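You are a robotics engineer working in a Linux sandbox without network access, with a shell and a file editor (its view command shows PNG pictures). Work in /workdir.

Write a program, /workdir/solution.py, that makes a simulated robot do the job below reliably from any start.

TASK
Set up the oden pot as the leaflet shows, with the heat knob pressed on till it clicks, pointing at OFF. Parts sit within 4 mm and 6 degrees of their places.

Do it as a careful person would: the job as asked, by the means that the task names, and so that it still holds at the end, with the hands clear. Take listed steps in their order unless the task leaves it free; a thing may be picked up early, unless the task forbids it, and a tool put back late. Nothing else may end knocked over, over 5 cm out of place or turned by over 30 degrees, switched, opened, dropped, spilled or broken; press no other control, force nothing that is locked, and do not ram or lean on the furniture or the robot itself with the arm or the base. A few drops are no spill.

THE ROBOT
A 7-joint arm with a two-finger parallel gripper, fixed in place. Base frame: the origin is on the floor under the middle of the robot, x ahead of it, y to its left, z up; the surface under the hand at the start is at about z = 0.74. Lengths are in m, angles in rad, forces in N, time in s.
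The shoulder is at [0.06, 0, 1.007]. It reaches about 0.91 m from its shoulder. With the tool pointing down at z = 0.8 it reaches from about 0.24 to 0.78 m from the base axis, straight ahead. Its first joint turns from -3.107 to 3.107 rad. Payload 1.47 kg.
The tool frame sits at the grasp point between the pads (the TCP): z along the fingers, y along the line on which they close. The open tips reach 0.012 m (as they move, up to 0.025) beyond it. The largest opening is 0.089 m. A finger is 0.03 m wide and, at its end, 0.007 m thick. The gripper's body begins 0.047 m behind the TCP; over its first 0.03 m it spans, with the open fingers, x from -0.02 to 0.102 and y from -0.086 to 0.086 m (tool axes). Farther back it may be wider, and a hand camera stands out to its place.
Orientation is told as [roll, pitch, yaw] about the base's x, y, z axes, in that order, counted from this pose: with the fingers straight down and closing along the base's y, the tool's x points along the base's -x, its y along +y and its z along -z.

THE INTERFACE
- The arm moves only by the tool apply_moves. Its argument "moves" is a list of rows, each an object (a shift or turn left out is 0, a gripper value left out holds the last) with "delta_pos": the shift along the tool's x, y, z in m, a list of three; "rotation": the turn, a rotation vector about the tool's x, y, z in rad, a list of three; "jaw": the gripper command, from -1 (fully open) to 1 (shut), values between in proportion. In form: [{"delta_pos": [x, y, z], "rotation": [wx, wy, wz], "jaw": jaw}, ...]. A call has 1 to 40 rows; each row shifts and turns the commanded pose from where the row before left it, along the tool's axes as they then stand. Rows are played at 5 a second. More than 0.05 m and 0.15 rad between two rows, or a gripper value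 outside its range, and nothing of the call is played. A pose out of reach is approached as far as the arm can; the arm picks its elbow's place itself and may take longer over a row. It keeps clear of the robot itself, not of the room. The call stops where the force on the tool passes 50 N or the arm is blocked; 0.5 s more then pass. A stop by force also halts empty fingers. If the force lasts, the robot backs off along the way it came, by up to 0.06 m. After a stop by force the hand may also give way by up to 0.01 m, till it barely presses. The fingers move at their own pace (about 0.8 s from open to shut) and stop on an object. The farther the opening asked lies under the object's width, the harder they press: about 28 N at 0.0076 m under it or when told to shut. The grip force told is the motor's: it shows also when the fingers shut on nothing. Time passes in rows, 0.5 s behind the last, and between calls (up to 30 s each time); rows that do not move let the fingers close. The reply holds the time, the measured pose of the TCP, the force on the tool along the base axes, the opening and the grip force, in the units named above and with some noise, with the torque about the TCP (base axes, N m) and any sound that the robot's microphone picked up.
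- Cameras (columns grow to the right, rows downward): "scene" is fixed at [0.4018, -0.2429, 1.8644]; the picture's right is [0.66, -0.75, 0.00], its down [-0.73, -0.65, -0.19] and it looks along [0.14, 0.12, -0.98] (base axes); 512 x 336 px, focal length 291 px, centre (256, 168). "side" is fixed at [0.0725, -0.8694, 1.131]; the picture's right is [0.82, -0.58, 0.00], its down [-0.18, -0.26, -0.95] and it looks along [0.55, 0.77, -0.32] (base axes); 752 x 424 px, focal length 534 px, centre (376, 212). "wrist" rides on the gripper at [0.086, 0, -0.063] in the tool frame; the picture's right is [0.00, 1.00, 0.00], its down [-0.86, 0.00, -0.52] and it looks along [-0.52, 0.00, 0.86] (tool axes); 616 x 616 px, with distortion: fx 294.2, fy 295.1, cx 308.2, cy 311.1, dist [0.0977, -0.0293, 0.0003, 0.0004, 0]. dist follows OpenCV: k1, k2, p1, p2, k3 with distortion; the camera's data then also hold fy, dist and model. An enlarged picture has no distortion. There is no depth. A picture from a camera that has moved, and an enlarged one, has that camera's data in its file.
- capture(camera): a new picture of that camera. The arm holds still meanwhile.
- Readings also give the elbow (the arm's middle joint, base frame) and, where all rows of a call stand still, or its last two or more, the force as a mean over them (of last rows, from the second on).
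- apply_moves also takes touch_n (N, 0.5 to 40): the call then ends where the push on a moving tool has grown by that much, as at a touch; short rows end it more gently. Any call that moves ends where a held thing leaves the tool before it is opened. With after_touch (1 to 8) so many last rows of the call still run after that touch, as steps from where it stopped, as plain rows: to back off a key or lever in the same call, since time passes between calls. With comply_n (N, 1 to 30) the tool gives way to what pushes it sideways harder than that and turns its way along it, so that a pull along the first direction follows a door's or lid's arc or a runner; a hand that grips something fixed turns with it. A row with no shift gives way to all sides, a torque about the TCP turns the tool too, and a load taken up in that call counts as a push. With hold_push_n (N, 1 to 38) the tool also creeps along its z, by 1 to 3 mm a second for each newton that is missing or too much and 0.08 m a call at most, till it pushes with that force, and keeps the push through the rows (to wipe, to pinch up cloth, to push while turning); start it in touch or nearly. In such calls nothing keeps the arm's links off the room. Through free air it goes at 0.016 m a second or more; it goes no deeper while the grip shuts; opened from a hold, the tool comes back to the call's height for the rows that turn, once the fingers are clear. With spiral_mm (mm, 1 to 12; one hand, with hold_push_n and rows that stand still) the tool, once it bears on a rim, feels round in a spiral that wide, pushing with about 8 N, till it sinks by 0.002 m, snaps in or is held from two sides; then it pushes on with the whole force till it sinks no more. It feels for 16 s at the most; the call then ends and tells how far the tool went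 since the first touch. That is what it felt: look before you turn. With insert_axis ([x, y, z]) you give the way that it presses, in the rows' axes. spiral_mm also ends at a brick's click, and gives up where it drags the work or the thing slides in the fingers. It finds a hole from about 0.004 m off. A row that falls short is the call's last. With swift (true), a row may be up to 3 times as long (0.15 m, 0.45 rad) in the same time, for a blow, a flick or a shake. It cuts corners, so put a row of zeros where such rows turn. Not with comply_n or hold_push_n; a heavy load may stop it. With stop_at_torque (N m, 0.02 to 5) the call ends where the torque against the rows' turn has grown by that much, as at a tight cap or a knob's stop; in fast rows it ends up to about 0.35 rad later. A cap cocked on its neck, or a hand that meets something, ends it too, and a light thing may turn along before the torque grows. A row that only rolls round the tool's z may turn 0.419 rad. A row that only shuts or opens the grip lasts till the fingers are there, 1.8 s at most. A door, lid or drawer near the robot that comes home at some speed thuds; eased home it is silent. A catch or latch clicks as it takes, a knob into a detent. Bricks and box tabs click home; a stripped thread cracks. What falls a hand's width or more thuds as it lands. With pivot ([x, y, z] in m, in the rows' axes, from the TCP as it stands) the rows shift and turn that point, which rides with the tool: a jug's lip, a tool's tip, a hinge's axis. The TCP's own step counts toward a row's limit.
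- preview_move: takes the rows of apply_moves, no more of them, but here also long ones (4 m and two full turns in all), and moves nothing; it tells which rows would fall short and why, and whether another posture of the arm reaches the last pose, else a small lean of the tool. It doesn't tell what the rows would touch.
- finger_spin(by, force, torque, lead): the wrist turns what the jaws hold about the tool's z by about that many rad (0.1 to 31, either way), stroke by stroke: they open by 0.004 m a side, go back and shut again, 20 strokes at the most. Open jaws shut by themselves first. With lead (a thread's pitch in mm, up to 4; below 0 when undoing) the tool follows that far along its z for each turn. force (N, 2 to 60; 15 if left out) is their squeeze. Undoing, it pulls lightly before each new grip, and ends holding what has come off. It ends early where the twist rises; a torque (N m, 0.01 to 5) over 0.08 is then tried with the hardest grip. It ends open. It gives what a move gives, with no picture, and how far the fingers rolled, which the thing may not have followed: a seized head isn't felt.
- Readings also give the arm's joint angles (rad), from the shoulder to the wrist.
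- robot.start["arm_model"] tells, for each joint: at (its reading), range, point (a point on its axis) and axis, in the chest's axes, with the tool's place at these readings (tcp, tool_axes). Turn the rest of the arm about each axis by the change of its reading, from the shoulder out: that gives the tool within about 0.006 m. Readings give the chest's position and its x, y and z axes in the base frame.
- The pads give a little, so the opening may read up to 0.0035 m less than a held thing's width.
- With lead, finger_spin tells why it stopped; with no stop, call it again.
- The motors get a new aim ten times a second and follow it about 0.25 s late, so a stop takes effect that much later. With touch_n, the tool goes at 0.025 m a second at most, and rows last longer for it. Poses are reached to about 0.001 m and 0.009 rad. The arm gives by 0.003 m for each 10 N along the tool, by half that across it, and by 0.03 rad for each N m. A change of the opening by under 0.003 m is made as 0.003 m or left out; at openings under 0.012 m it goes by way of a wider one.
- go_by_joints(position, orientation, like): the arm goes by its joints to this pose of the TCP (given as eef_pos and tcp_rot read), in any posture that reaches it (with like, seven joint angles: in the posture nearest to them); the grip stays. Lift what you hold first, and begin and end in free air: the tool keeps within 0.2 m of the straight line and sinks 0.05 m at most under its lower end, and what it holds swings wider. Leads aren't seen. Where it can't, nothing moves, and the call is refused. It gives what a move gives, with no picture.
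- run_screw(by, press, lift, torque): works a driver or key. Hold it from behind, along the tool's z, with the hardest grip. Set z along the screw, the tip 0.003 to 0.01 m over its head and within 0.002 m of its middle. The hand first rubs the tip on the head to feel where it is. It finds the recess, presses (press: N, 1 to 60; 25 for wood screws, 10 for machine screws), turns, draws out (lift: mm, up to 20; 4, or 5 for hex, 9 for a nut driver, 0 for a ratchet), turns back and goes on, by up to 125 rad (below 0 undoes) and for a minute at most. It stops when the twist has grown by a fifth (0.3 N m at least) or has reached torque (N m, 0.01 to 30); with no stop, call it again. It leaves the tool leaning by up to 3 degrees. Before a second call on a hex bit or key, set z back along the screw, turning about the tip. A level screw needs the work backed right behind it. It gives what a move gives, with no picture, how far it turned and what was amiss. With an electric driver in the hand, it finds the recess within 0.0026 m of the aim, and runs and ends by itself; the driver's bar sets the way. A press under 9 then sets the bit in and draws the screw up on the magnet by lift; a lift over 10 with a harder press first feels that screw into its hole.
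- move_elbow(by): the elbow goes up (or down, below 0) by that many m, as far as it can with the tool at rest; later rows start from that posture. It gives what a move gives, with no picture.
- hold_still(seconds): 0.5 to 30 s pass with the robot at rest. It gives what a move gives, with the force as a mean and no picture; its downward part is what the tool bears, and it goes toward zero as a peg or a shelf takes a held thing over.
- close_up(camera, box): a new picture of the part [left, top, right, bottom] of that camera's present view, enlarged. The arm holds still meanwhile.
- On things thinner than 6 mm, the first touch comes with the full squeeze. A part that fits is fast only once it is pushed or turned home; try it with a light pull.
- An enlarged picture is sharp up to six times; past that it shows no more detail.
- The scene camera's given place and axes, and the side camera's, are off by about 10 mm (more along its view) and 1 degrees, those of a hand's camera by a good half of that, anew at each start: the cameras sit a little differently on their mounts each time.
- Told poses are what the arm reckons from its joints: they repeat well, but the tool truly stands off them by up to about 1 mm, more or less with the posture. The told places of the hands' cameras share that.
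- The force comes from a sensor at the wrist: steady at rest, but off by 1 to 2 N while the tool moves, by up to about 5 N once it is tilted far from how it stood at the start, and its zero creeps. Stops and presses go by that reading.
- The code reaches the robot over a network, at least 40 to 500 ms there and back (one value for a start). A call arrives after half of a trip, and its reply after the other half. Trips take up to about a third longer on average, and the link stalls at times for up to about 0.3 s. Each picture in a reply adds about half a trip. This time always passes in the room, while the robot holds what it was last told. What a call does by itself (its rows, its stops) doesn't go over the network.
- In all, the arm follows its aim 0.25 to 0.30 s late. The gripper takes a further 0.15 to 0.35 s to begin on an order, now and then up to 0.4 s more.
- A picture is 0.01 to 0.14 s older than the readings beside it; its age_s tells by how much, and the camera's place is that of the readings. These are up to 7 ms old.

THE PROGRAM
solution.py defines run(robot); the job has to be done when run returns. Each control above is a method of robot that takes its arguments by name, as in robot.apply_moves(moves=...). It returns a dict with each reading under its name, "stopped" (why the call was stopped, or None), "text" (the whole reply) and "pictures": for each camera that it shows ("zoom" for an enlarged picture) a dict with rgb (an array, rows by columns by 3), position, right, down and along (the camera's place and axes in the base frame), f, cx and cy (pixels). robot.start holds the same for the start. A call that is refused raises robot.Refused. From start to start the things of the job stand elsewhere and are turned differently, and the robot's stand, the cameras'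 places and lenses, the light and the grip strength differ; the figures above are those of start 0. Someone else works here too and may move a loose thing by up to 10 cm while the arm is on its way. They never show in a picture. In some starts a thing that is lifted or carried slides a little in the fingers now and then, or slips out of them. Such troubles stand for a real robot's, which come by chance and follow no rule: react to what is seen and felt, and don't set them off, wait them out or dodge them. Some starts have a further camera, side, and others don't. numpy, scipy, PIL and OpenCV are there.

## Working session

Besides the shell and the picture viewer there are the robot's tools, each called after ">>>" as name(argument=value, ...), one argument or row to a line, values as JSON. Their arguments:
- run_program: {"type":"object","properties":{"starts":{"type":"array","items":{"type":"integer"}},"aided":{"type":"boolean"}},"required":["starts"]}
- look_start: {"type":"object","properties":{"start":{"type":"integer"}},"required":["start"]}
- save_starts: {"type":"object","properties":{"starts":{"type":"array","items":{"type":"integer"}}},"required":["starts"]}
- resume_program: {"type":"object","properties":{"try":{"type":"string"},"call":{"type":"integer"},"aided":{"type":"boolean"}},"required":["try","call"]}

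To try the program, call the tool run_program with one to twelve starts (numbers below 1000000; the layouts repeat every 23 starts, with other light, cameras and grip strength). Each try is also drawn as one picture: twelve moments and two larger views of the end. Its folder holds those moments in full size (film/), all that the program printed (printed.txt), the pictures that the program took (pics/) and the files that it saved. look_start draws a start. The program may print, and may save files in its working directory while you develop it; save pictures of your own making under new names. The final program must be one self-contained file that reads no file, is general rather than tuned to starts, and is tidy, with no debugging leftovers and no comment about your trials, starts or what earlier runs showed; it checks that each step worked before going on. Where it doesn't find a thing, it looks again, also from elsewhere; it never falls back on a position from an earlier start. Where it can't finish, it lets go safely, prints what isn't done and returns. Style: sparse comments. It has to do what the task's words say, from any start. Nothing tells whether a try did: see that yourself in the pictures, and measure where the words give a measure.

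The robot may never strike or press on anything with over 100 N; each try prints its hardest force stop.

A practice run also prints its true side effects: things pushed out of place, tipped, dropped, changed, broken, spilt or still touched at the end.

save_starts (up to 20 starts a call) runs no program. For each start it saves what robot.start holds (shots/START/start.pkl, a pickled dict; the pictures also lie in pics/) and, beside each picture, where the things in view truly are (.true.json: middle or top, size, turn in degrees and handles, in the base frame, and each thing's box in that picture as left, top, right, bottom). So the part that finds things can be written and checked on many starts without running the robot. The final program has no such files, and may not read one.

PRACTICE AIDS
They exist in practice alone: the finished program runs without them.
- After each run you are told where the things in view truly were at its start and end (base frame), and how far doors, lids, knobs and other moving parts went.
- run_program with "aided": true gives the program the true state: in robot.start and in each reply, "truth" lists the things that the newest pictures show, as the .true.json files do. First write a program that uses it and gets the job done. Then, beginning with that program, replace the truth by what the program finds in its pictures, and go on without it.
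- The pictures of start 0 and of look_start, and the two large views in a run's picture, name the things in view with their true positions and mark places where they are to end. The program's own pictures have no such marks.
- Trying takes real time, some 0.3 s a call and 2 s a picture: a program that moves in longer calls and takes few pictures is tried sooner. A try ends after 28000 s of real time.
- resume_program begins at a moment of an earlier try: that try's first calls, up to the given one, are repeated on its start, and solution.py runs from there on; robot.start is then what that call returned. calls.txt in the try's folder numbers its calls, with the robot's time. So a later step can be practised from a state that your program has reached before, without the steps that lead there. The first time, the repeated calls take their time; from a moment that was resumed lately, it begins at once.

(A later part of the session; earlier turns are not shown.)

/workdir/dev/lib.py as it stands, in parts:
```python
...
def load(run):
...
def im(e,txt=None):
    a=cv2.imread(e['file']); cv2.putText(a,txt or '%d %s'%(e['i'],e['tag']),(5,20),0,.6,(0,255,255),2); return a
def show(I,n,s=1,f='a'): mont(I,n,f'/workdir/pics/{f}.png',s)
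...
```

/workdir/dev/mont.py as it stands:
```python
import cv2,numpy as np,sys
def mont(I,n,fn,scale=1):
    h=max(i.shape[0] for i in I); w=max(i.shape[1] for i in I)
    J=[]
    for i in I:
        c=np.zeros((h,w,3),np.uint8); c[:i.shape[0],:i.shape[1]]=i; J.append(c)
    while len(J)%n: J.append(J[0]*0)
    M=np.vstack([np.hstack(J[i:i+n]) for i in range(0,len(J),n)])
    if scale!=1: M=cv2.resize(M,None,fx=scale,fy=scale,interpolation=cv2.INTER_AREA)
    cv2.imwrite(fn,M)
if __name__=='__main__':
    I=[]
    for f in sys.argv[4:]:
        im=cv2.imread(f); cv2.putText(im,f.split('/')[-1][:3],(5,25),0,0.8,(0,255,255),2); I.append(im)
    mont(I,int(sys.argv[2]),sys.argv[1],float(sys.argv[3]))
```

```bash
cd /workdir; cut -c1-230 runs/017_start12/dev.txt | sed -n 1,200p
```

```text
34/14 oden heater: mount [-4.89 -5.02  2.78  2.74  0.48  1.26] s6.00 q0.97 moved [6.9 4.7 0. ] err [-0.8  0.5  0. ] y-0.1 t0/0
34/14 leaflet: find s3.20 q0.89
34/14 inner pan: find s2.38 q0.73 err [-1.2 -1.  -0. ] y-0.2 t0/0
34/14 pierced lid: find s2.28 q0.87 err [-1.1 -0.   0. ] y-0.6 t0/0
34/14 plain lid: find s2.69 q0.88 err [-0.6 -0.2  0. ] y0.4 t0/0
34/14 divider stand: find s2.16 q0.82
34/14 long divider: find s1.02 q0.76 err [ 0.4 -0.7  0.1] y-0.1 t0/4
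34/14 short divider: find s1.19 q0.73 err [ 0.9 -0.5  0. ] y-0.1 t1/4
34/14 short divider: find s1.09 q0.71 err [-1.1  0.2  0. ] y0.2 t5/4
34/14 tofu basket: find s1.54 q0.76 err [0.1 0.3 0.5] y-0.6 t0/0
34/14 sake warmer: find s1.13 q0.75 err [-0.5  0.4  0.5] y-0.0 t0/0
34/14 mustard pot: find s1.33 q0.79 err [-0.8  0.   0.5] y0.0 t0/0
34/14 heat knob: find s2.23 q0.86 err [-0.4 -0.6 -0.4] y1.9 t0/0
39/16 heat knob: measure s2.79 q0.90 moved [ 0.3  1.5 -0. ] err [-0.1  0.8 -0.4] y0.2 t0/0
39/16 heat knob: final [ 0.  0. nan  4. 34. 55.  0.  0.  0.] [ 0.63 -0.85  0.77 -0.   -0.   -1.05] -> [ 0.54 -0.08  0.84 -0.   -0.    1.24]
43/17 heat knob: confirm s0.00 q0.71 moved [-0.   0.3 -0. ] err [-0.1  1.1 -0.4] y0.1 t0/0
43/17 heat knob: rival s1.17 q0.71 moved [-0.   0.3 -0. ] err [-0.1  1.1 -0.4] y-0.1 t0/0
53/18 heat knob: hold s0.00 q0.80 moved [-0.   1.   0.1] err [-0.4  0.6 -1. ] y-0.3 t1/1
53/18 oden heater: pot s0.00 q0.89 moved [0.1 0.2 0. ] err [-0.7  0.7  0. ] y-0.2 t0/0
58/18 heat knob: lower h 6.5 f [-0.08 -0.01  0.19]
59/18 heat knob: lowered h 0.8
66/20 oden heater: pot s0.00 q0.96 moved [-0.1 -0.3  0. ] err [-0.7  0.4  0. ] y-0.2 t0/0
67/21 heat knob: check free 0.79 s0.00 q0.79 moved [ 0.3  0.8 -0.8] err [-0.6  0.7 -1.4] y-0.1 t0/0
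67/21 heat knob: error [ 0.83  0.62 -0.  ] 0.1
74/21 heat knob: press [-1.71 -0.1   6.44] [ 1.03  0.24 -0.  ]
75/21 heat knob: press [-3.71  0.1  12.74] [ 1.13  0.04 -0.2 ]
76/21 heat knob: press [-7.51  0.6  19.74] [ 1.23  0.04 -0.4 ]
77/21 heat knob: press [-8.21  0.2  23.84] [ 1.03  0.04 -0.8 ]
   !! 78 apply_moves snap None
78/21 heat knob: press [-9.21  0.5  29.04] [ 0.53 -0.26 -1.6 ]
83/23 oden heater: pot s0.00 q0.96 moved [0.2 0.2 0. ] err [-0.6  0.7  0. ] y-0.1 t0/0
84/24 heat knob: check free 0.80 s0.00 q0.81 moved [-0.3 -0.4  0. ] err [ 0.2  1.3 -0.4] y-0.2 t0/0
84/24 heat knob: error [ 0.16  0.19 -0.  ] -0.1
89/26 inner pan: measure s2.57 q0.86 moved [ 0.4  1.1 -0. ] err [-0.8  0.1 -0. ] y-0.1 t0/0
89/26 inner pan: final [ 0.   78.6   1.57 48.    3.   25.    0.    0.    0.  ] [ 0.44  0.65  0.81 -0.   -0.    0.94] -> [ 0.35  0.01  0.84 -0.   -0.    0.44]
93/27 inner pan: confirm s0.00 q0.78 moved [ 0.3 -0.2  0. ] err [-0.5  0.   0. ] y-0.1 t0/0
101/28 oden heater: pot s0.00 q0.70 moved [ 0.2 -0.2  0. ] err [-0.4  0.4  0. ] y0.0 t0/0
105/28 inner pan: lowered h 0.9
112/30 oden heater: pot s0.00 q0.95 moved [ 0.1 -0.2  0. ] err [-0.3  0.2  0. ] y0.1 t0/0
113/31 inner pan: check free 0.77 s0.00 q0.78 moved [-0.6  0.8 -1.2] err [-0.6  0.3  0. ] y-0.3 t0/0
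113/31 inner pan: error [-0.07  0.9  -0.  ] -0.4
118/33 long divider: measure s1.78 q0.65 moved [-3.7  2.3 -0.2] err [-1.3  0.8 -0.2] y-0.0 t4/4
118/33 long divider: final [ 0.    0.    1.57 30.    3.   18.    0.    0.    0.  ] [ 0.72  0.3   0.8  -0.02 -0.03  0.87] -> [ 0.39 -0.17  0.82  0.    0.    0.62]
122/34 long divider: confirm s0.00 q0.68 moved [ 0.2 -0.5  0. ] err [-1.1  0.3 -0.1] y-0.0 t4/4
130/35 oden heater: pot s0.00 q0.73 moved [-0.7 -0.1  0. ] err [-1.   0.1  0. ] y-0.0 t0/0
130/35 inner pan: refit s0.00 q0.84 moved [ 0.4 -0.   0. ] err [-0.9  0.2  0. ] y-0.2 t0/0
133/35 long divider: lowered h 0.7
140/37 oden heater: pot s0.00 q0.89 moved [0.6 0.4 0. ] err [-0.4  0.5  0. ] y0.2 t0/0
140/37 inner pan: refit s0.00 q0.76 moved [-0.3  0.  -0. ] err [-0.5  0.6  0. ] y-0.3 t0/0
141/38 long divider: check free 0.77 s0.00 q0.79 moved [-1.3  1.  -0.7] err [-0.5  1.4 -0.5] y-0.3 t0/0
141/38 long divider: error [-0.41 -0.75  0.  ] -0.0
146/40 short divider: measure s1.72 q0.87 moved [-1.5  1.5  0.1] err [-1.   1.3  0.1] y-0.0 t4/4
146/40 short divider: final [-28.     0.     1.57  30.     3.    18.     0.     0.     0.  ] [0.71 0.36 0.81 0.   0.   0.81] -> [ 0.44 -0.17  0.82  0.    0.   -0.95]
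150/41 short divider: confirm s0.00 q0.65 moved [ 0.2 -0.5  0. ] err [-0.8  0.8  0.1] y-0.0 t4/4
159/42 oden heater: pot s0.00 q0.87 moved [-0.7  0.9 -0. ] err [-1.1  1.3  0. ] y-0.2 t0/0
159/42 inner pan: refit s0.00 q0.89 moved [ 0.4 -0.7 -0. ] err [-0.9  0.9  0. ] y-0.3 t0/0
162/42 short divider: lowered h 0.5
168/44 oden heater: pot s0.00 q0.92 moved [ 0.4 -0.3  0. ] err [-0.7  1.   0. ] y-0.2 t0/0
168/44 inner pan: refit s0.00 q0.74 moved [ 0.1 -0.1 -0. ] err [-0.4  0.4  0. ] y-0.3 t0/0
169/45 short divider: check free 0.69 s0.00 q0.68 moved [ 0.   0.1 -0.5] err [-0.8  1.4 -0.5] y-0.3 t0/0
169/45 short divider: error [ 0.24 -0.08 -0.  ] -0.1
173/47 short divider: measure s1.24 q0.85 moved [ 2.1  0.2 -0.2] err [-1.   0.4 -0.1] y0.0 t5/5
173/47 short divider: final [-28.     0.     1.57  30.     3.    18.     0.     0.     0.  ] [0.69 0.4  0.8  0.   0.   0.77] -> [ 0.38 -0.29  0.82  0.    0.   -0.84]
177/48 short divider: confirm s0.00 q0.58 moved [ 0.2 -0.5  0. ] err [-0.8 -0.1 -0.1] y0.0 t5/5
186/49 oden heater: pot s0.00 q0.77 moved [-0.1 -0.2  0. ] err [-0.8  0.8  0. ] y-0.3 t0/0
186/49 inner pan: refit s0.00 q0.89 moved [-0.1  0.5  0. ] err [-0.6  0.8  0. ] y-0.3 t0/0
189/49 short divider: lowered h 0.5
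196/51 oden heater: pot s0.00 q0.91 moved [0.1 0.2 0. ] err [-0.6  1.1  0. ] y-0.2 t0/0
196/51 inner pan: refit s0.00 q0.78 moved [ 0.  -0.6 -0. ] err [-0.4  0.4  0. ] y-0.3 t0/0
197/52 short divider: check free 0.61 s0.00 q0.60 moved [-0.3  0.6 -0.5] err [-1.   1.3 -0.5] y0.6 t0/0
197/52 short divider: error [ 0.55 -0.27 -0.  ] -0.2
202/54 tofu basket: measure s2.31 q0.76 moved [-0.2  1.1 -0. ] err [-0.   1.4  0.5] y-0.3 t0/0
202/54 tofu basket: fetch [ 0.    0.    1.57 36.    4.   22.    0.    0.    0.  ] [ 0.85 -0.53  0.8  -0.07 -0.7  -0.11] -> [ 0.62 -0.77  0.8   0.26 -0.65  0.38]
206/55 tofu basket: confirm s0.00 q0.73 moved [-1.   0.  -0.1] err [-1.   1.4  0.4] y-0.6 t0/0
219/56 tofu basket: lower h 7.1 f [-0.62 -0.95  2.99]
220/56 tofu basket: lowered h 7.1
236/62 tofu basket: measure free s2.71 q0.71 moved [-0.3  0.5 -7.3] err [-0.4  1.8  0.5] y0.3 t0/0
236/62 tofu basket: final [ 0.    0.    1.57 36.    4.   22.    0.    0.    0.  ] [ 0.63 -0.76  0.8   0.    0.    0.36] -> [ 0.47 -0.15  0.83  0.    0.    0.6 ]
240/63 tofu basket: confirm s0.00 q0.83 moved [-0.2  0.1 -0.1] err [-0.7  1.9  0.4] y0.2 t0/0
249/64 oden heater: pot s0.00 q0.66 moved [-0.6  0.7  0. ] err [-1.2  1.7  0. ] y-0.4 t0/0
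249/64 inner pan: refit s0.00 q0.80 moved [ 0.2 -0.5  0. ] err [-0.7  0.7  0. ] y-0.3 t0/0
252/64 tofu basket: lowered h 0.6
259/66 oden heater: pot s0.00 q0.76 moved [ 1.4 -0.1  0. ] err [0.2 1.6 0. ] y-0.1 t0/0
259/66 inner pan: refit s0.00 q0.84 moved [-1.   0.1  0. ] err [-0.2  0.5  0. ] y-0.2 t0/0
260/67 tofu basket: check free 0.81 s0.00 q0.83 moved [ 1.   1.  -0.6] err [-0.4  0.9  0. ] y0.1 t0/0
260/67 tofu basket: error [ 1.18  0.98 -0.  ] 0.3
264/69 pierced lid: measure s2.90 q0.93 moved [0.8 1.1 0. ] err [-0.3  1.1  0. ] y-0.3 t0/0
264/69 pierced lid: final [ 0.    0.    1.57 17.   12.   35.    0.    0.    0.  ] [ 0.46 -0.79  0.78 -0.    0.   -0.21] -> [ 0.35 -0.27  0.87  0.    0.    0.72]
268/70 pierced lid: confirm s0.00 q0.93 moved [-0.3  0.4  0.2] err [-0.7  1.5  0.2] y-0.3 t0/0
276/71 pierced lid: hold s0.00 q0.90 moved [-0.3  0.3 -3. ] err [0.1 1.1 1.8] y-0.3 t1/1
276/71 oden heater: pot s0.00 q0.00 moved [0. 0. 0.] err [0.2 1.6 0. ] y-0.1 t0/0
276/71 inner pan: refit s0.00 q0.59 moved [ 0.4 -0.7 -0. ] err [ 0.2 -0.1  0. ] y-0.2 t0/0
279/71 pierced lid: lowered h 1.6
285/73 oden heater: pot s0.00 q0.84 moved [ 0.1 -0.7  0. ] err [0.3 0.9 0. ] y0.3 t0/0
285/73 inner pan: refit s0.00 q0.83 moved [-0.6  1.8 -0. ] err [-0.3  0.8  0. ] y-0.3 t0/0
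286/74 pierced lid: check free 0.95 s0.00 q0.95 moved [-0.5 -0.  -1.6] err [-0.4  0.9  0. ] y-0.3 t0/0
286/74 pierced lid: error [-0.07 -1.6   0.  ] 0.1
290/76 plain lid: measure s2.86 q0.84 moved [0.9 0.7 0. ] err [0.3 0.5 0. ] y0.4 t0/0
290/76 plain lid: final [ 0.    0.    1.57 17.   12.   35.    0.    0.    0.  ] [ 0.68 -0.53  0.78  0.    0.    0.52] -> [ 0.44 -0.1   0.87  0.    0.    0.54]
296/77 plain lid: confirm s0.00 q0.65 moved [-1.3  0.   0.1] err [-1.   0.5  0.1] y0.3 t0/0
296/77 plain lid: rival s1.21 q0.63 moved [-1.4  0.   0. ] err [-1.1  0.5  0. ] y0.3 t0/0
   !! 306 apply_moves None stopped in row 11: the held thing left the tool; the commanded pose is now the measured one
306/77 plain lid: TROUBLE it slipped out of the fingers
317/80 plain lid: find s4.25 q0.86 err [0.4 0.2 0. ] y-0.2 t0/0
317/80 plain lid: find fallen s4.28 q0.86 err [ 0.2  0.1 -0. ] y-0.2 t0/0
321/82 plain lid: measure s2.81 q0.89 moved [0.1 0.2 0. ] err [0.4 0.4 0. ] y-0.2 t0/0
321/82 plain lid: final [ 0.    0.    1.57 17.   12.   35.    0.    0.    0.  ] [ 0.57 -0.43  0.78 -0.    0.    0.91] -> [ 0.44 -0.1   0.87  0.    0.    0.54]
325/83 plain lid: confirm s0.00 q0.86 moved [-0.1 -0.6  0.2] err [ 0.4 -0.1  0.2] y-0.2 t0/0
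333/84 plain lid: hold s0.00 q0.88 moved [0.3 0.4 1.4] err [-0.1  0.1  0.8] y-0.3 t0/0
333/84 oden heater: pot s0.00 q0.79 moved [-0.9 -0.4  0. ] err [-0.6  0.5  0. ] y-0.3 t0/0
333/84 inner pan: refit s0.00 q0.84 moved [ 0.8 -0.5  0. ] err [-0.5  0.2  0. ] y-0.4 t0/0
337/84 plain lid: lowered h 0.8
344/86 oden heater: pot s0.00 q0.88 moved [1.  0.5 0. ] err [0.4 1.  0. ] y-0.1 t0/0
344/86 inner pan: refit s0.00 q0.00 moved [0. 0. 0.] err [0.5 0.6 0. ] y-0.3 t0/0
345/87 plain lid: check free 0.96 s0.00 q0.96 moved [ 0.6  0.5 -0.8] err [-0.2  0.   0. ] y-0.3 t0/0
345/87 plain lid: error [-0.44  0.2   0.  ] 0.0
350/89 sake warmer: measure s1.54 q0.83 moved [ 0.1 -0.4  0. ] err [-0.4 -0.   0.5] y-0.0 t0/0
350/89 sake warmer: final [  0.   0.  nan 101.  49.  68.   0.   0.   0.] [ 0.65 -0.18  0.86  0.   -0.    0.  ] -> [ 0.31 -0.2   0.89  0.    0.    0.15]
356/90 sake warmer: confirm s0.00 q0.86 moved [-0.6 -0.   0.2] err [-1.  -0.   0.7] y-0.0 t0/0
365/91 sake warmer: hold s0.00 q0.91 moved [ 1.6 -0.   0.7] err [-1.   0.1  1.2] y-0.0 t0/0
365/91 oden heater: pot s0.00 q0.00 moved [0. 0. 0.] err [0.4 1.  0. ] y-0.1 t0/0
365/91 inner pan: refit s0.00 q0.00 moved [0. 0. 0.] err [0.5 0.6 0. ] y-0.3 t0/0
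370/93 oden heater: pot s0.00 q0.75 moved [ 0.1 -0.3  0. ] err [0.6 0.6 0. ] y-0.0 t0/0
370/93 inner pan: refit s0.00 q0.45 moved [-0.9 -0.2 -0. ] err [-0.2 -0.   0. ] y-0.1 t0/0
375/93 sake warmer: lowered h 1.3
381/95 oden heater: pot s0.00 q0.94 moved [-0.1 -0.5  0. ] err [0.4 0.1 0. ] y0.1 t0/0
381/95 inner pan: refit s0.00 q0.00 moved [0. 0. 0.] err [-0.2 -0.6  0. ] y0.0 t0/0
382/96 pierced lid: refit s0.00 q0.92 moved [ 0.1 -0.2 -0. ] err [-0.2  0.2  0. ] y-0.3 t0/0
382/96 sake warmer: check free 0.83 s0.00 q0.83 moved [-0.9  1.  -1.3] err [-1.1  0.7  0. ] y0.0 t0/0
382/96 sake warmer: error [0.43 1.04 0.  ] 0.0
387/98 mustard pot: measure s1.65 q0.88 moved [ 0.2 -0.1  0. ] err [-0.7 -0.1  0.5] y-0.0 t0/0
387/98 mustard pot: final [ 0.  0. nan 15. 46. 66.  0.  0.  0.] [ 0.75 -0.35  0.78  0.05 -0.19  0.26] -> [ 0.5   0.07  0.85  0.03 -0.2   0.14]
393/99 mustard pot: confirm s0.00 q0.85 moved [-0.6 -0.7  0.1] err [-1.3 -0.8  0.6] y0.0 t0/0
405/100 mustard pot: hold s0.00 q0.37 moved [ 1.1  0.5 -5.9] err [ 4.2  0.7 -5.9] y0.0 t1/35 <<<
405/100 oden heater: pot s0.00 q0.12 moved [-0.8  0.2 -0. ] err [ 24.6 -16.7   0. ] y-9.8 t0/0 <<<
405/100 inner pan: refit s0.00 q0.00 moved [0. 0. 0.] err [ 20.8 -12.6   0. ] y-10.0 t0/0 <<<
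410/102 oden heater: pot s0.00 q0.16 moved [-0.4  0.2 -0. ] err [ 25.  -16.7   0. ] y-9.8 t0/0 <<<
410/102 inner pan: refit s0.00 q0.27 moved [0.1 0.2 0. ] err [ 20.9 -12.4   0. ] y-9.9 t0/0 <<<
410/102 oden heater: find pot s-0.17 q0.45 moved [-10.2 117.2   0. ] err [ 15.2 100.4   0. ] y90.4 t0/0 <<<
414/104 oden heater: pot s0.00 q0.14 moved [-1.4 -0.3 -0. ] err [ 24.  -17.2   0. ] y-9.8 t0/0 <<<
414/104 inner pan: refit s0.00 q0.00 moved [0. 0. 0.] err [ 20.8 -12.6   0. ] y-10.0 t0/0 <<<
414/104 oden heater: find pot s-0.13 q0.47 moved [-25.9  17.2   0. ] err [-0.5  0.3  0. ] y0.3 t0/0
421/104 mustard pot: lower h 5.3 f [-0.13  0.08  3.54]
422/104 mustard pot: lowered h 5.3
423/104 mustard pot: spiral [-9.02 -0.58  4.96] t: 654.3 eef_pos: [0.5063, 0.0661, 0.856] tcp_rot: [0.003, 0.201, -2.866] force: [-2.3, -4.0, 5.6] mean force: [-1.21, 0.27, 4.33] ft_torque: [-0.19, -0.01, -0.03] width: 0.0452 fing
428/104 mustard pot: lower h 5.0 f [ 0.2  -1.07 -0.7 ]
431/104 mustard pot: lower h 5.2 f [ 2.72 -1.02 -1.38]
434/104 mustard pot: lower h 5.1 f [ 2.3  -0.54  0.5 ]
437/104 mustard pot: lower h 5.1 f [ 3.21 -0.6  -0.96]
440/104 mustard pot: lower h 5.1 f [ 3.13 -0.61 -0.73]
443/104 mustard pot: lower h 5.2 f [ 0.68 -0.91 -0.11]
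446/104 mustard pot: lower h 5.2 f [ 0.68 -1.7   1.79]
447/104 mustard pot: lowered h 5.2
448/104 mustard pot: spiral [ 2.8  -6.4   4.96] t: 694.3 eef_pos: [0.5091, 0.0597, 0.856] tcp_rot: [-0.009, 0.211, -2.782] force: [-0.7, 8.9, 4.1] mean force: [-0.49, -0.04, 4.29] ft_torque: [0.18, -0.17, 0.11] width: 0.0452 finge
453/104 mustard pot: lower h 5.0 f [-0.84 -7.23 -0.28]
456/104 mustard pot: lower h 5.0 f [-0.81 -7.29 -0.39]
459/104 mustard pot: lower h 5.1 f [-0.45 -7.12 -0.35]
462/104 mustard pot: lower h 5.1 f [-0.56 -7.37 -0.22]
465/104 mustard pot: lower h 5.2 f [-0.5  -7.37 -0.37]
468/104 mustard pot: lower h 5.2 f [-0.56 -7.29 -0.3 ]
471/104 mustard pot: lower h 5.2 f [-0.73 -7.25 -0.37]
474/104 mustard pot: lower h 5.2 f [-0.74 -7.12 -0.23]
474/104 mustard pot: lowered h 5.2
477/105 mustard pot: hold s0.00 q0.29 moved [ 0.7  0.5 -2. ] err [ 3.   0.9 -1.6] y-0.0 t0/35
477/105 oden heater: pot s0.00 q0.63 moved [-0.3 -0.2  0. ] err [-0.7  0.1  0. ] y0.1 t0/0
477/105 inner pan: refit s0.00 q0.00 moved [0. 0. 0.] err [-2.6 -0.4  0. ] y0.1 t0/0
482/105 mustard pot: lower h 5.2 f [-0.47 -0.76  3.58]
483/105 mustard pot: lowered h 5.2
484/105 mustard pot: spiral [-8.3   0.3   4.96] t: 744.0 eef_pos: [0.507, 0.0666, 0.856] tcp_rot: [0.009, 0.199, -2.859] force: [-1.3, -2.9, 5.4] mean force: [-1.3, 0.35, 4.32] ft_torque: [-0.16, -0.06, -0.02] width: 0.0452 finger
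489/105 mustard pot: lower h 5.0 f [-0.06  0.3   0.29]
492/105 mustard pot: lower h 5.0 f [ 0.54 -0.21 -0.11]
495/105 mustard pot: lower h 4.9 f [ 0.56 -0.03 -0.03]
498/105 mustard pot: lower h 5.0 f [0.1  0.05 0.13]
501/105 mustard pot: lower h 5.0 f [0.27 0.19 0.05]
504/105 mustard pot: lower h 5.0 f [ 0.1  -0.03 -0.01]
507/105 mustard pot: lower h 5.1 f [-0.11 -0.29 -0.07]
510/105 mustard pot: lower h 5.0 f [ 0.05 -0.72 -0.05]
510/105 mustard pot: lowered h 5.0
511/105 mustard pot: spiral [ 4.7  -5.4   5.16] t: 786.0 eef_pos: [0.5117, 0.0612, 0.8562] tcp_rot: [-0.006, 0.208, -2.775] force: [-0.4, 7.2, 4.3] mean force: [-0.01, -0.56, 4.42] ft_torque: [0.11, -0.23, 0.09] width: 0.0452 fing
516/105 mustard pot: lower h 5.0 f [ 0.13 -5.95 -0.8 ]
519/105 mustard pot: lower h 5.0 f [ 0.04 -5.9  -0.59]
522/105 mustard pot: lower h 5.0 f [ 0.05 -6.02 -0.73]
525/105 mustard pot: lower h 5.0 f [ 0.23 -6.   -0.8 ]
528/105 mustard pot: lower h 5.0 f [ 0.36 -5.99 -0.72]
531/105 mustard pot: lower h 5.0 f [ 0.36 -6.15 -0.82]
534/105 mustard pot: lower h 5.0 f [-0.11 -6.28 -0.77]
537/105 mustard pot: lower h 4.9 f [ 0.34 -6.01 -0.71]
537/105 mustard pot: lowered h 4.9
540/106 mustard pot: hold s0.00 q0.34 moved [ 1.7  0.  -5.2] err [ 3.8  0.3 -5.9] y0.0 t0/34 <<<
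540/106 oden heater: pot s0.00 q0.61 moved [-0.1 -0.2  0. ] err [-0.8 -0.1  0. ] y0.2 t0/0
540/106 inner pan: refit s0.00 q0.00 moved [0. 0. 0.] err [-2.6 -0.6  0. ] y0.1 t0/0
545/106 mustard pot: lower h 5.0 f [-0.94 -0.57  3.72]
546/106 mustard pot: lowered h 5.0
   !! 547 apply_moves None stopped in row 5: it sank and bears again, or is held from two sides; the commanded pose is now the measured one
547/106 mustard pot: spiral [ 1.65 -0.09  4.96] t: 827.6 eef_pos: [0.5168, 0.0661, 0.856] tcp_rot: [-0.009, 0.201, -2.903] force: [-0.9, 0.0, -0.1] mean force: [-1.79, -0.01, 4.52] ft_torque: [-0.1, -0.08, -0.02] width: 0.0452 fin
552/106 mustard pot: lower h 4.9 f [-0.36  0.12  3.75]
553/106 mustard pot: lowered h 4.9
554/106 mustard pot: spiral [-9.9  -2.8   4.76] t: 846.4 eef_pos: [0.5069, 0.0633, 0.8558] tcp_rot: [-0.004, 0.204, -2.885] force: [-0.1, -1.2, 3.2] mean force: [-1.65, 0.45, 4.39] ft_torque: [-0.18, -0.16, -0.02] width: 0.0452 fi
559/106 mustard pot: lower h 5.0 f [-0.13  1.64  0.02]
562/106 mustard pot: lower h 5.0 f [-0.59  1.42  0.06]
```

```bash
cd /workdir/dev && cut -c1-200 ../runs/017_start12/dev.txt | sed -n 201,260p | grep -v 'lower h'; cat > t12.py <<'E'
from lib import *
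L=pickle.load(open('/workdir/runs/'+sys.argv[1]+'/log.pkl','rb'))
for e in L[int(sys.argv[2])-1:int(sys.argv[3])]:
    s='%d %s '%(e['n'],e['call'])
    if 'eef_pos' in e: s+='t%.1f p%s r%s f%s tq%s w%.1f %s'%(e['t'],(np.array(e['eef_pos'])*1000).round(1),np.array(e['tcp_rot']),np.array(e['force']),np.array(e['ft_torque']),e['width']*1000,(e['stopped'] or '')[:60])
    for t in e.get('truth',[]):
        if t['name'] in sys.argv[4:]: s+=' | %s %s y%.0f t%.0f'%(t['name'][:6],(np.array(t['centre'])*1000).round(0),t['yaw'],t['tilt'])
    print(s)
E
python t12.py 017_start12 387 406 'oden heater' 'mustard pot' 'sake warmer'
```

```text
578/106 mustard pot: lowered h 4.9
578/106 mustard pot: TROUBLE it does not go in
582/107 mustard pot: hold s0.00 q0.32 moved [ 0.7 -0.3 -2. ] err [ 3.5 -1.1 -1.9] y-0.0 t0/34 <<<
588/107 mustard pot: lowered h 5.4
605/113 mustard pot: measure free s1.93 q0.71 moved [15.3  4.4 -3.7] err [0.5 0.6 2.2] y0.0 t0/0
605/113 mustard pot: final [ 0.  0. nan 15. 46. 66.  0.  0.  0.] [ 0.67 -0.39  0.78  0.    0.   -0.26] -> [ 0.46  0.15  0.85 -0.   -0.    0.24]
611/114 mustard pot: confirm s0.00 q0.83 moved [-0.5  0.2 -0.1] err [0.  0.8 2.1] y-0.0 t0/0
620/115 mustard pot: hold s0.00 q0.88 moved [-0.2  0.  -4.8] err [-1.3 -0.2  0.6] y0.0 t0/0
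620/115 oden heater: pot s0.00 q0.63 moved [0.8 0.  0. ] err [-0. -0.  0.] y0.3 t0/0
620/115 inner pan: refit s0.00 q0.00 moved [0. 0. 0.] err [-1.8 -0.6  0. ] y0.2 t0/0
623/115 mustard pot: lowered h 0.8
630/117 oden heater: pot s0.00 q0.86 moved [0.8 0.9 0. ] err [0.8 0.9 0. ] y0.4 t0/0
630/117 inner pan: refit s0.00 q0.00 moved [0. 0. 0.] err [-1.   0.2  0. ] y0.3 t0/0
631/118 mustard pot: check free 0.80 s0.00 q0.80 moved [ 1.3  1.9 -0.8] err [-0.4  1.4  0.5] y-0.0 t0/0
631/118 mustard pot: error [ 0.15  0.12 -0.  ] 0.0
387 close_up  | oden h [474. -54. 781.] y26 t0 | sake w [365. -64. 830.] y-103 t0 | mustar [ 769. -261.  767.] y149 t0
388 apply_moves t591.1 p[ 716.8 -242.2  873.5] r[0.   0.2  2.79] f[-0.3  0.5 -0.5] tq[-0.09 -0.07 -0.01] w64.9  | oden h [474. -54. 781.] y26 t0 | sake w [365. -64. 830.] y-103 t0 | mustar [ 769. -261.  767.] y149 t0
389 apply_moves t592.7 p[ 761.2 -259.5  844.1] r[0.   0.2  3.04] f[-0.8  0.3 -0.2] tq[-0.06 -0.14  0.  ] w64.9  | oden h [474. -54. 781.] y26 t0 | sake w [365. -64. 830.] y-103 t0 | mustar [ 769. -261.  767.] y149 t0
390 apply_moves t593.6 p[ 761.2 -259.6  844.1] r[0.   0.2  3.04] f[-0.5  0.3 -0.6] tq[-0.06 -0.1   0.  ] w64.9  | oden h [474. -54. 781.] y26 t0 | sake w [365. -64. 830.] y-103 t0 | mustar [ 769. -261.  767.] y149 t0
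391 apply_moves t594.4 p[ 762.5 -259.1  842.6] r[0.   0.2  3.05] f[-0.5  0.4 -0.5] tq[-0.07 -0.11 -0.01] w64.9  | oden h [474. -54. 781.] y26 t0 | sake w [365. -64. 830.] y-103 t0 | mustar [ 769. -261.  767.] y149 t0
392 apply_moves t595.2 p[ 762.4 -259.3  842.9] r[0.   0.21 3.05] f[-0.4  0.4 -0.6] tq[-0.06 -0.09 -0.01] w64.9  | oden h [474. -54. 781.] y26 t0 | sake w [365. -64. 830.] y-103 t0 | mustar [ 769. -261.  767.] y149 t0
393 capture  | oden h [474. -54. 781.] y26 t0 | sake w [365. -64. 830.] y-103 t0 | mustar [ 769. -261.  767.] y149 t0
394 apply_moves t596.3 p[ 762.4 -259.9  843.1] r[0.01 0.21 3.05] f[-0.3  0.4 -0.4] tq[-0.07 -0.08 -0.01] w64.9  | oden h [474. -54. 781.] y26 t0 | sake w [365. -64. 830.] y-103 t0 | mustar [ 769. -261.  767.] y149 t0
395 apply_moves t599.3 p[ 762.4 -259.3  782.8] r[0.   0.21 3.05] f[-0.4  0.4 -0.5] tq[-0.06 -0.1  -0.01] w64.9  | oden h [474. -54. 781.] y26 t0 | sake w [365. -64. 830.] y-103 t0 | mustar [ 769. -261.  767.] y149 t0
396 apply_moves t600.1 p[ 762.3 -259.1  781.7] r[0.01 0.21 3.05] f[-0.4  0.4 -0.6] tq[-0.08 -0.09  0.  ] w64.9  | oden h [474. -54. 781.] y26 t0 | sake w [365. -64. 830.] y-103 t0 | mustar [ 769. -261.  767.] y149 t0
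397 apply_moves t601.1 p[ 763.7 -259.1  780.4] r[0.   0.2  3.06] f[-0.3  0.5 -0.6] tq[-0.09 -0.09 -0.01] w64.9  | oden h [474. -54. 781.] y26 t0 | sake w [365. -64. 830.] y-103 t0 | mustar [ 769. -261.  767.] y149 t0
398 apply_moves t601.9 p[ 763.6 -259.2  780.5] r[0.   0.2  3.05] f[-0.3  0.4 -0.7] tq[-0.06 -0.09  0.  ] w64.9  | oden h [474. -54. 781.] y26 t0 | sake w [365. -64. 830.] y-103 t0 | mustar [ 769. -261.  767.] y149 t0
399 apply_moves t604.1 p[ 763.6 -259.3  780.6] r[0.   0.2  3.05] f[ 0.   0.4 -0.7] tq[-0.07 -0.06 -0.01] w45.2  | oden h [474. -54. 781.] y26 t0 | sake w [365. -64. 830.] y-103 t0 | mustar [ 769. -260.  767.] y148 t0
400 apply_moves t605.3 p[ 763.  -259.2  795.4] r[0.   0.2  3.05] f[-0.1  0.7 -1.6] tq[-0.11 -0.05 -0.02] w45.2  | oden h [474. -54. 781.] y26 t0 | sake w [365. -64. 830.] y-103 t0 | mustar [ 768. -259.  782.] y148 t0
401 apply_moves t606.4 p[ 763.  -258.5  826.8] r[0.   0.2  3.05] f[-0.4  0.3 -1.7] tq[-0.06 -0.08 -0.01] w45.2  | oden h [474. -54. 781.] y26 t0 | sake w [365. -64. 830.] y-103 t0 | mustar [ 768. -259.  814.] y148 t0
402 apply_moves t607.2 p[ 762.8 -258.6  826.3] r[0.   0.2  3.05] f[-0.4  0.5 -1.7] tq[-0.09 -0.09 -0.02] w45.2  | oden h [474. -54. 781.] y26 t0 | sake w [365. -64. 830.] y-103 t0 | mustar [ 768. -259.  813.] y148 t0
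403 apply_moves t611.7 p[557.1  34.2 876.8] r[-0.    0.2  -2.93] f[-0.5  0.  -1.4] tq[-0.01 -0.11  0.  ] w45.2  | oden h [449. -37. 781.] y36 t0 | sake w [344. -67. 830.] y-92 t0 | mustar [559.  35. 863.] y160 t35
404 apply_moves t612.7 p[558.1  35.1 877.5] r[-0.    0.2  -2.92] f[-0.3  0.4 -1.8] tq[-0.05 -0.08 -0.01] w45.2  | oden h [449. -37. 781.] y36 t0 | sake w [344. -67. 830.] y-92 t0 | mustar [560.  36. 864.] y160 t35
405 capture  | oden h [449. -37. 781.] y36 t0 | sake w [344. -67. 830.] y-92 t0 | mustar [560.  36. 864.] y160 t35
406 apply_moves t619.5 p[ 469.8 -151.7 1079.1] r[0.   0.   1.51] f[-0.1  0.4 -1.4] tq[-0.06 -0.03  0.01] w45.2  | oden h [449. -37. 781.] y36 t0 | sake w [344. -67. 830.] y-92 t0 | mustar [ 470. -151. 1065.] y58 t23
```

```bash
cd /workdir/dev && rm -f ../pics/a.png && python -c "
from lib import *
P=load('017_start12')
show([im(P[i]) for i in (94,97,99,100,101,105)],3,0.75)
"; sed -n 385,407p ../runs/017_start12/calls.txt | cut -c1-200
```

```text
385 588.1 s apply_moves
386 588.2 s capture
387 588.4 s close_up
388 591.1 s apply_moves
389 592.7 s apply_moves
390 593.6 s apply_moves
391 594.4 s apply_moves
392 595.2 s apply_moves
393 595.3 s capture
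394 596.3 s apply_moves
395 599.3 s apply_moves
396 600.1 s apply_moves
397 601.1 s apply_moves
398 601.9 s apply_moves
399 604.1 s apply_moves
400 605.3 s apply_moves
401 606.4 s apply_moves
402 607.2 s apply_moves
403 611.7 s apply_moves
404 612.7 s apply_moves
405 612.8 s capture
406 619.5 s apply_moves
407 620.3 s apply_moves
```

```bash
cd /workdir/dev && python -c "
from lib import *
L=pickle.load(open('/workdir/runs/017_start12/log.pkl','rb'))
for e in L[387:392]+L[399:403]:
    print({k:v for k,v in e.items() if k not in ('truth','notes','force','ft_torque','chest position','chest axes','elbow','tag')})
import collections
c=collections.Counter()
for d in glob.glob('/workdir/runs/01[3-7]*/log.pkl'):
    for e in pickle.load(open(d,'rb')):
        for k in e: c[k]+=1
print(c)
"; ls ../runs/017_start12
```

```text
{'stopped': None, 't': 591.1, 'eef_pos': [0.7168, -0.2422, 0.8735], 'tcp_rot': [0.0, 0.201, 2.792], 'mean force': [-0.3, 0.48, -0.5], 'width': 0.0649, 'finger_force': 0.1, 'joint angles': [-2.817, -1.541, 1.337, 1.222, 1.728, 1.63, -0.531], "joints allow a turn about the tool's z of": [3.491, -2.443], 'n': 388, 'call': 'apply_moves'}
{'stopped': None, 't': 592.7, 'eef_pos': [0.7612, -0.2595, 0.8441], 'tcp_rot': [0.0, 0.201, 3.039], 'width': 0.0649, 'finger_force': 0.0, 'joint angles': [-3.063, -1.461, 1.562, 0.819, 1.616, 1.492, -0.641], "joints allow a turn about the tool's z of": [3.665, -2.269], 'n': 389, 'call': 'apply_moves'}
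{'stopped': None, 't': 593.6, 'eef_pos': [0.7612, -0.2596, 0.8441], 'tcp_rot': [0.0, 0.201, 3.039], 'mean force': [-0.45, 0.41, -0.6], 'width': 0.0649, 'finger_force': 0.0, 'joint angles': [-3.061, -1.461, 1.56, 0.822, 1.618, 1.492, -0.641], "joints allow a turn about the tool's z of": [3.665, -2.269], 'n': 390, 'call': 'apply_moves'}
{'stopped': None, 't': 594.4, 'eef_pos': [0.7625, -0.2591, 0.8426], 'tcp_rot': [0.0, 0.201, 3.047], 'width': 0.0649, 'finger_force': 0.0, 'joint angles': [-3.07, -1.463, 1.562, 0.805, 1.618, 1.491, -0.642], "joints allow a turn about the tool's z of": [3.665, -2.269], 'n': 391, 'call': 'apply_moves'}
{'stopped': None, 't': 595.2, 'eef_pos': [0.7624, -0.2593, 0.8429], 'tcp_rot': [0.004, 0.209, 3.048], 'width': 0.0649, 'finger_force': 0.0, 'joint angles': [-3.054, -1.463, 1.562, 0.833, 1.621, 1.482, -0.654], "joints allow a turn about the tool's z of": [3.665, -2.269], 'n': 392, 'call': 'apply_moves'}
{'stopped': None, 't': 605.3, 'eef_pos': [0.763, -0.2592, 0.7954], 'tcp_rot': [0.0, 0.199, 3.054], 'width': 0.0452, 'finger_force': 27.8, 'joint angles': [-3.056, -1.525, 1.602, 0.833, 1.639, 1.421, -0.668], "joints allow a turn about the tool's z of": [3.665, -2.269], 'n': 400, 'call': 'apply_moves'}
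{'stopped': None, 't': 606.4, 'eef_pos': [0.763, -0.2585, 0.8268], 'tcp_rot': [0.0, 0.201, 3.054], 'width': 0.0452, 'finger_force': 27.4, 'joint angles': [-3.06, -1.478, 1.587, 0.822, 1.614, 1.463, -0.658], 'out of reach, approached as far as the arm can': 'row 2 (row 2: joint 1 at its end (1 is at the shoulder); short by 0.013 m and 0.0 rad)', "joints allow a turn about the tool's z of": [3.665, -2.269], 'n': 401, 'call': 'apply_moves'}
{'stopped': None, 't': 607.2, 'eef_pos': [0.7628, -0.2586, 0.8263], 'tcp_rot': [0.0, 0.201, 3.054], 'mean force': [-0.39, 0.46, -1.68], 'width': 0.0452, 'finger_force': 27.8, 'joint angles': [-3.06, -1.48, 1.587, 0.822, 1.614, 1.463, -0.66], "joints allow a turn about the tool's z of": [3.665, -2.269], 'n': 402, 'call': 'apply_moves'}
{'stopped': None, 't': 611.7, 'eef_pos': [0.5571, 0.0342, 0.8768], 'tcp_rot': [-0.002, 0.204, -2.927], 'width': 0.0452, 'finger_force': 28.1, 'joint angles': [-1.768, -1.398, 1.37, 2.154, 1.492, 1.534, -1.019], "joints allow a turn about the tool's z of": [4.014, -1.92], 'n': 403, 'call': 'apply_moves'}
Counter({'stopped': 9549, 'truth': 9549, 'n': 9549, 'call': 9549, 'tag': 9549, 't': 6887, 'eef_pos': 6887, 'tcp_rot': 6887, 'force': 6887, 'ft_torque': 6887, 'width': 6887, 'finger_force': 6887, 'joint angles': 6887, 'elbow': 6887, 'chest position': 6887, 'chest axes': 6887, "joints allow a turn about the tool's z of": 6395, 'mean force': 2860, 'cam': 2662, 'pic': 2662, 'arm': 2662, 'taken': 1615, 'notes': 1121, 'world': 1058, 'mount': 1058, 'shade': 1058, 'hold': 374, 'measure': 140, 'stopped in row 4': 59, 'stopped in row 11': 55, 'stopped in row 2': 54, '1.93 times; it has an f, cx and cy of its own': 52, 'drop': 51, 'last': 51, 'first': 51, '1.89 times; it has an f, cx and cy of its own': 49, 'stopped in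 row 9': 44, '5.16 times; it has an f, cx and cy of its own': 36, '1.91 times; it has an f, cx and cy of its own': 36, '1.85 times; it has an f, cx and cy of its own': 34, 'stopped in row 3': 34, 'heard': 33, '5.20 times; it has an f, cx and cy of its own': 31, '1.83 times; it has an f, cx and cy of its own': 30, '1.08 times; it has an f, cx and cy of its own': 28, 'stopped in row 5': 26, 'stopped in row 1': 26, '1.82 times; it has an f, cx and cy of its own': 25, '1.90 times; it has an f, cx and cy of its own': 21, 'stopped in row 7': 20, '1.74 times; it has an f, cx and cy of its own': 19, '1.92 times; it has an f, cx and cy of its own': 19, '1.88 times; it has an f, cx and cy of its own': 18, '1.87 times; it has an f, cx and cy of its own': 17, '1.84 times; it has an f, cx and cy of its own': 16, '1.94 times; it has an f, cx and cy of its own': 16, '1.99 times; it has an f, cx and cy of its own': 15, 'stopped in row 15': 13, '1.75 times; it has an f, cx and cy of its own': 13, '1.13 times; it has an f, cx and cy of its own': 13, '5.29 times; it has an f, cx and cy of its own': 12, '5.28 times; it has an f, cx and cy of its own': 12, '1.56 times; it has an f, cx and cy of its own': 11, '5.19 times; it has an f, cx and cy of its own': 11, '5.17 times; it has an f, cx and cy of its own': 11, '2.83 times; it has an f, cx and cy of its own': 10, 'the tool went since the first touch': 10, '1.14 times; it has an f, cx and cy of its own': 9, 'out of reach, approached as far as the arm can': 9, '1.96 times; it has an f, cx and cy of its own': 8, '3.65 times; it has an f, cx and cy of its own': 8, '4.83 times; it has an f, cx and cy of its own': 8, '1.86 times; it has an f, cx and cy of its own': 8, '5.30 times; it has an f, cx and cy of its own': 8, '3.63 times; it has an f, cx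 and cy of its own': 7, '3.81 times; it has an f, cx and cy of its own': 7, '3.84 times; it has an f, cx and cy of its own': 7, '2.10 times; it has an f, cx and cy of its own': 7, '2.89 times; it has an f, cx and cy of its own': 7, '1.58 times; it has an f, cx and cy of its own': 6, '3.57 times; it has an f, cx and cy of its own': 6, '1.81 times; it has an f, cx and cy of its own': 6, '3.67 times; it has an f, cx and cy of its own': 6, '4.22 times; it has an f, cx and cy of its own': 6, '3.72 times; it has an f, cx and cy of its own': 6, '2.34 times; it has an f, cx and cy of its own': 6, 'stopped in row 12': 6, '5.03 times; it has an f, cx and cy of its own': 6, '3.76 times; it has an f, cx and cy of its own': 6, '1.73 times; it has an f, cx and cy of its own': 6, '1.57 times; it has an f, cx and cy of its own': 5, '2.04 times; it has an f, cx and cy of its own': 5, '1.95 times; it has an f, cx and cy of its own': 5, '1.76 times; it has an f, cx and cy of its own': 5, '2.00 times; it has an f, cx and cy of its own': 5, '1.49 times; it has an f, cx and cy of its own': 5, '1.98 times; it has an f, cx and cy of its own': 5, '1.50 times; it has an f, cx and cy of its own': 5, '1.55 times; it has an f, cx and cy of its own': 5, '4.80 times; it has an f, cx and cy of its own': 5, '5.27 times; it has an f, cx and cy of its own': 5, '1.97 times; it has an f, cx and cy of its own': 5, '3.85 times; it has an f, cx and cy of its own': 5, '1.44 times; it has an f, cx and cy of its own': 4, '1.26 times; it has an f, cx and cy of its own': 4, '1.78 times; it has an f, cx and cy of its own': 4, '1.47 times; it has an f, cx and cy of its own': 4, '2.07 times; it has an f, cx and cy of its own': 4, '2.52 times; it has an f, cx and cy of its own': 4, '1.19 times; it has an f, cx and cy of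 its own': 4, '2.87 times; it has an f, cx and cy of its own': 4, '2.03 times; it has an f, cx and cy of its own': 4, '2.09 times; it has an f, cx and cy of its own': 4, '3.69 times; it has an f, cx and cy of its own': 4, '2.01 times; it has an f, cx and cy of its own': 4, '1.23 times; it has an f, cx and cy of its own': 3, '3.74 times; it has an f, cx and cy of its own': 3, '2.51 times; it has an f, cx and cy of its own': 3, '1.51 times; it has an f, cx and cy of its own': 3, '1.61 times; it has an f, cx and cy of its own': 3, '1.32 times; it has an f, cx and cy of its own': 3, '2.41 times; it has an f, cx and cy of its own': 3, '3.39 times; it has an f, cx and cy of its own': 3, '2.88 times; it has an f, cx and cy of its own': 3, '3.73 times; it has an f, cx and cy of its own': 3, '3.44 times; it has an f, cx and cy of its own': 3, '2.99 times; it has an f, cx and cy of its own': 3, '2.84 times; it has an f, cx and cy of its own': 3, '3.88 times; it has an f, cx and cy of its own': 3, '3.53 times; it has an f, cx and cy of its own': 3, '2.33 times; it has an f, cx and cy of its own': 3, '1.59 times; it has an f, cx and cy of its own': 3, '3.83 times; it has an f, cx and cy of its own': 3, '2.35 times; it has an f, cx and cy of its own': 3, '1.79 times; it has an f, cx and cy of its own': 3, '3.49 times; it has an f, cx and cy of its own': 3, '3.41 times; it has an f, cx and cy of its own': 3, '2.11 times; it has an f, cx and cy of its own': 3, '3.40 times; it has an f, cx and cy of its own': 3, '3.59 times; it has an f, cx and cy of its own': 3, '4.87 times; it has an f, cx and cy of its own': 3, '1.07 times; it has an f, cx and cy of its own': 3, '3.54 times; it has an f, cx and cy of its own': 3, '3.50 times; it has an f, cx and cy of its own': 3, '2.05 times; it has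 an f, cx and cy of its own': 3, '3.86 times; it has an f, cx and cy of its own': 2, '1.54 times; it has an f, cx and cy of its own': 2, '1.31 times; it has an f, cx and cy of its own': 2, '2.49 times; it has an f, cx and cy of its own': 2, 'stopped in row 6': 2, '2.91 times; it has an f, cx and cy of its own': 2, '1.29 times; it has an f, cx and cy of its own': 2, '1.71 times; it has an f, cx and cy of its own': 2, '4.19 times; it has an f, cx and cy of its own': 2, '1.27 times; it has an f, cx and cy of its own': 2, '1.37 times; it has an f, cx and cy of its own': 2, '3.55 times; it has an f, cx and cy of its own': 2, '3.52 times; it has an f, cx and cy of its own': 2, '4.76 times; it has an f, cx and cy of its own': 2, '2.08 times; it has an f, cx and cy of its own': 2, '2.40 times; it has an f, cx and cy of its own': 2, '1.25 times; it has an f, cx and cy of its own': 2, '2.02 times; it has an f, cx and cy of its own': 2, '5.18 times; it has an f, cx and cy of its own': 2, '3.97 times; it has an f, cx and cy of its own': 2, '5.22 times; it has an f, cx and cy of its own': 2, '2.46 times; it has an f, cx and cy of its own': 2, '4.11 times; it has an f, cx and cy of its own': 2, '1.33 times; it has an f, cx and cy of its own': 2, '1.77 times; it has an f, cx and cy of its own': 2, '4.95 times; it has an f, cx and cy of its own': 2, '1.21 times; it has an f, cx and cy of its own': 2, '2.82 times; it has an f, cx and cy of its own': 2, '5.21 times; it has an f, cx and cy of its own': 2, '5.08 times; it has an f, cx and cy of its own': 2, '3.33 times; it has an f, cx and cy of its own': 2, '3.19 times; it has an f, cx and cy of its own': 2, '1.80 times; it has an f, cx and cy of its own': 2, '3.00 times; it has an f, cx and cy of its own': 2, '1.24 times; it has an f, cx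 and cy of its own': 2, '1.36 times; it has an f, cx and cy of its own': 2, '4.43 times; it has an f, cx and cy of its own': 1, '1.72 times; it has an f, cx and cy of its own': 1, '2.12 times; it has an f, cx and cy of its own': 1, '3.32 times; it has an f, cx and cy of its own': 1, '1.48 times; it has an f, cx and cy of its own': 1, '3.42 times; it has an f, cx and cy of its own': 1, '4.24 times; it has an f, cx and cy of its own': 1, '2.48 times; it has an f, cx and cy of its own': 1, '3.71 times; it has an f, cx and cy of its own': 1, '3.27 times; it has an f, cx and cy of its own': 1, '3.46 times; it has an f, cx and cy of its own': 1, '1.22 times; it has an f, cx and cy of its own': 1, '2.14 times; it has an f, cx and cy of its own': 1, '3.01 times; it has an f, cx and cy of its own': 1, '4.62 times; it has an f, cx and cy of its own': 1, '2.58 times; it has an f, cx and cy of its own': 1, '2.59 times; it has an f, cx and cy of its own': 1, '1.45 times; it has an f, cx and cy of its own': 1, '3.02 times; it has an f, cx and cy of its own': 1, '2.85 times; it has an f, cx and cy of its own': 1, '3.70 times; it has an f, cx and cy of its own': 1, '3.79 times; it has an f, cx and cy of its own': 1, '3.47 times; it has an f, cx and cy of its own': 1, '5.04 times; it has an f, cx and cy of its own': 1, '1.52 times; it has an f, cx and cy of its own': 1, '2.45 times; it has an f, cx and cy of its own': 1, '2.20 times; it has an f, cx and cy of its own': 1, '2.19 times; it has an f, cx and cy of its own': 1, '3.37 times; it has an f, cx and cy of its own': 1, '3.66 times; it has an f, cx and cy of its own': 1, '3.34 times; it has an f, cx and cy of its own': 1, '1.12 times; it has an f, cx and cy of its own': 1, '2.47 times; it has an f, cx and cy of its own': 1, '2.92 times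; it has an f, cx and cy of its own': 1, '3.75 times; it has an f, cx and cy of its own': 1, '3.77 times; it has an f, cx and cy of its own': 1, '4.03 times; it has an f, cx and cy of its own': 1, '5.12 times; it has an f, cx and cy of its own': 1, 'stopped in row 10': 1, '4.13 times; it has an f, cx and cy of its own': 1, '4.53 times; it has an f, cx and cy of its own': 1, '4.96 times; it has an f, cx and cy of its own': 1, '4.63 times; it has an f, cx and cy of its own': 1, '3.23 times; it has an f, cx and cy of its own': 1, '3.22 times; it has an f, cx and cy of its own': 1, '3.24 times; it has an f, cx and cy of its own': 1, '4.99 times; it has an f, cx and cy of its own': 1, '2.38 times; it has an f, cx and cy of its own': 1, '2.81 times; it has an f, cx and cy of its own': 1, '3.61 times; it has an f, cx and cy of its own': 1, '3.36 times; it has an f, cx and cy of its own': 1, '3.43 times; it has an f, cx and cy of its own': 1, '3.35 times; it has an f, cx and cy of its own': 1, '4.84 times; it has an f, cx and cy of its own': 1, '3.21 times; it has an f, cx and cy of its own': 1, '3.48 times; it has an f, cx and cy of its own': 1, '3.45 times; it has an f, cx and cy of its own': 1, '2.15 times; it has an f, cx and cy of its own': 1, '1.20 times; it has an f, cx and cy of its own': 1, '5.07 times; it has an f, cx and cy of its own': 1, '1.60 times; it has an f, cx and cy of its own': 1, '2.50 times; it has an f, cx and cy of its own': 1, '3.78 times; it has an f, cx and cy of its own': 1, '2.95 times; it has an f, cx and cy of its own': 1, '3.82 times; it has an f, cx and cy of its own': 1, '4.40 times; it has an f, cx and cy of its own': 1, '4.46 times; it has an f, cx and cy of its own': 1, '2.17 times; it has an f, cx and cy of its own': 1, '3.51 times; it has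 an f, cx and cy of its own': 1, '1.53 times; it has an f, cx and cy of its own': 1, '1.46 times; it has an f, cx and cy of its own': 1, '2.54 times; it has an f, cx and cy of its own': 1, '5.15 times; it has an f, cx and cy of its own': 1, '2.90 times; it has an f, cx and cy of its own': 1, '1.34 times; it has an f, cx and cy of its own': 1, '2.53 times; it has an f, cx and cy of its own': 1})
calls.txt
dev.txt
film
film.png
log.pkl
pics
printed.txt
solution.py
```

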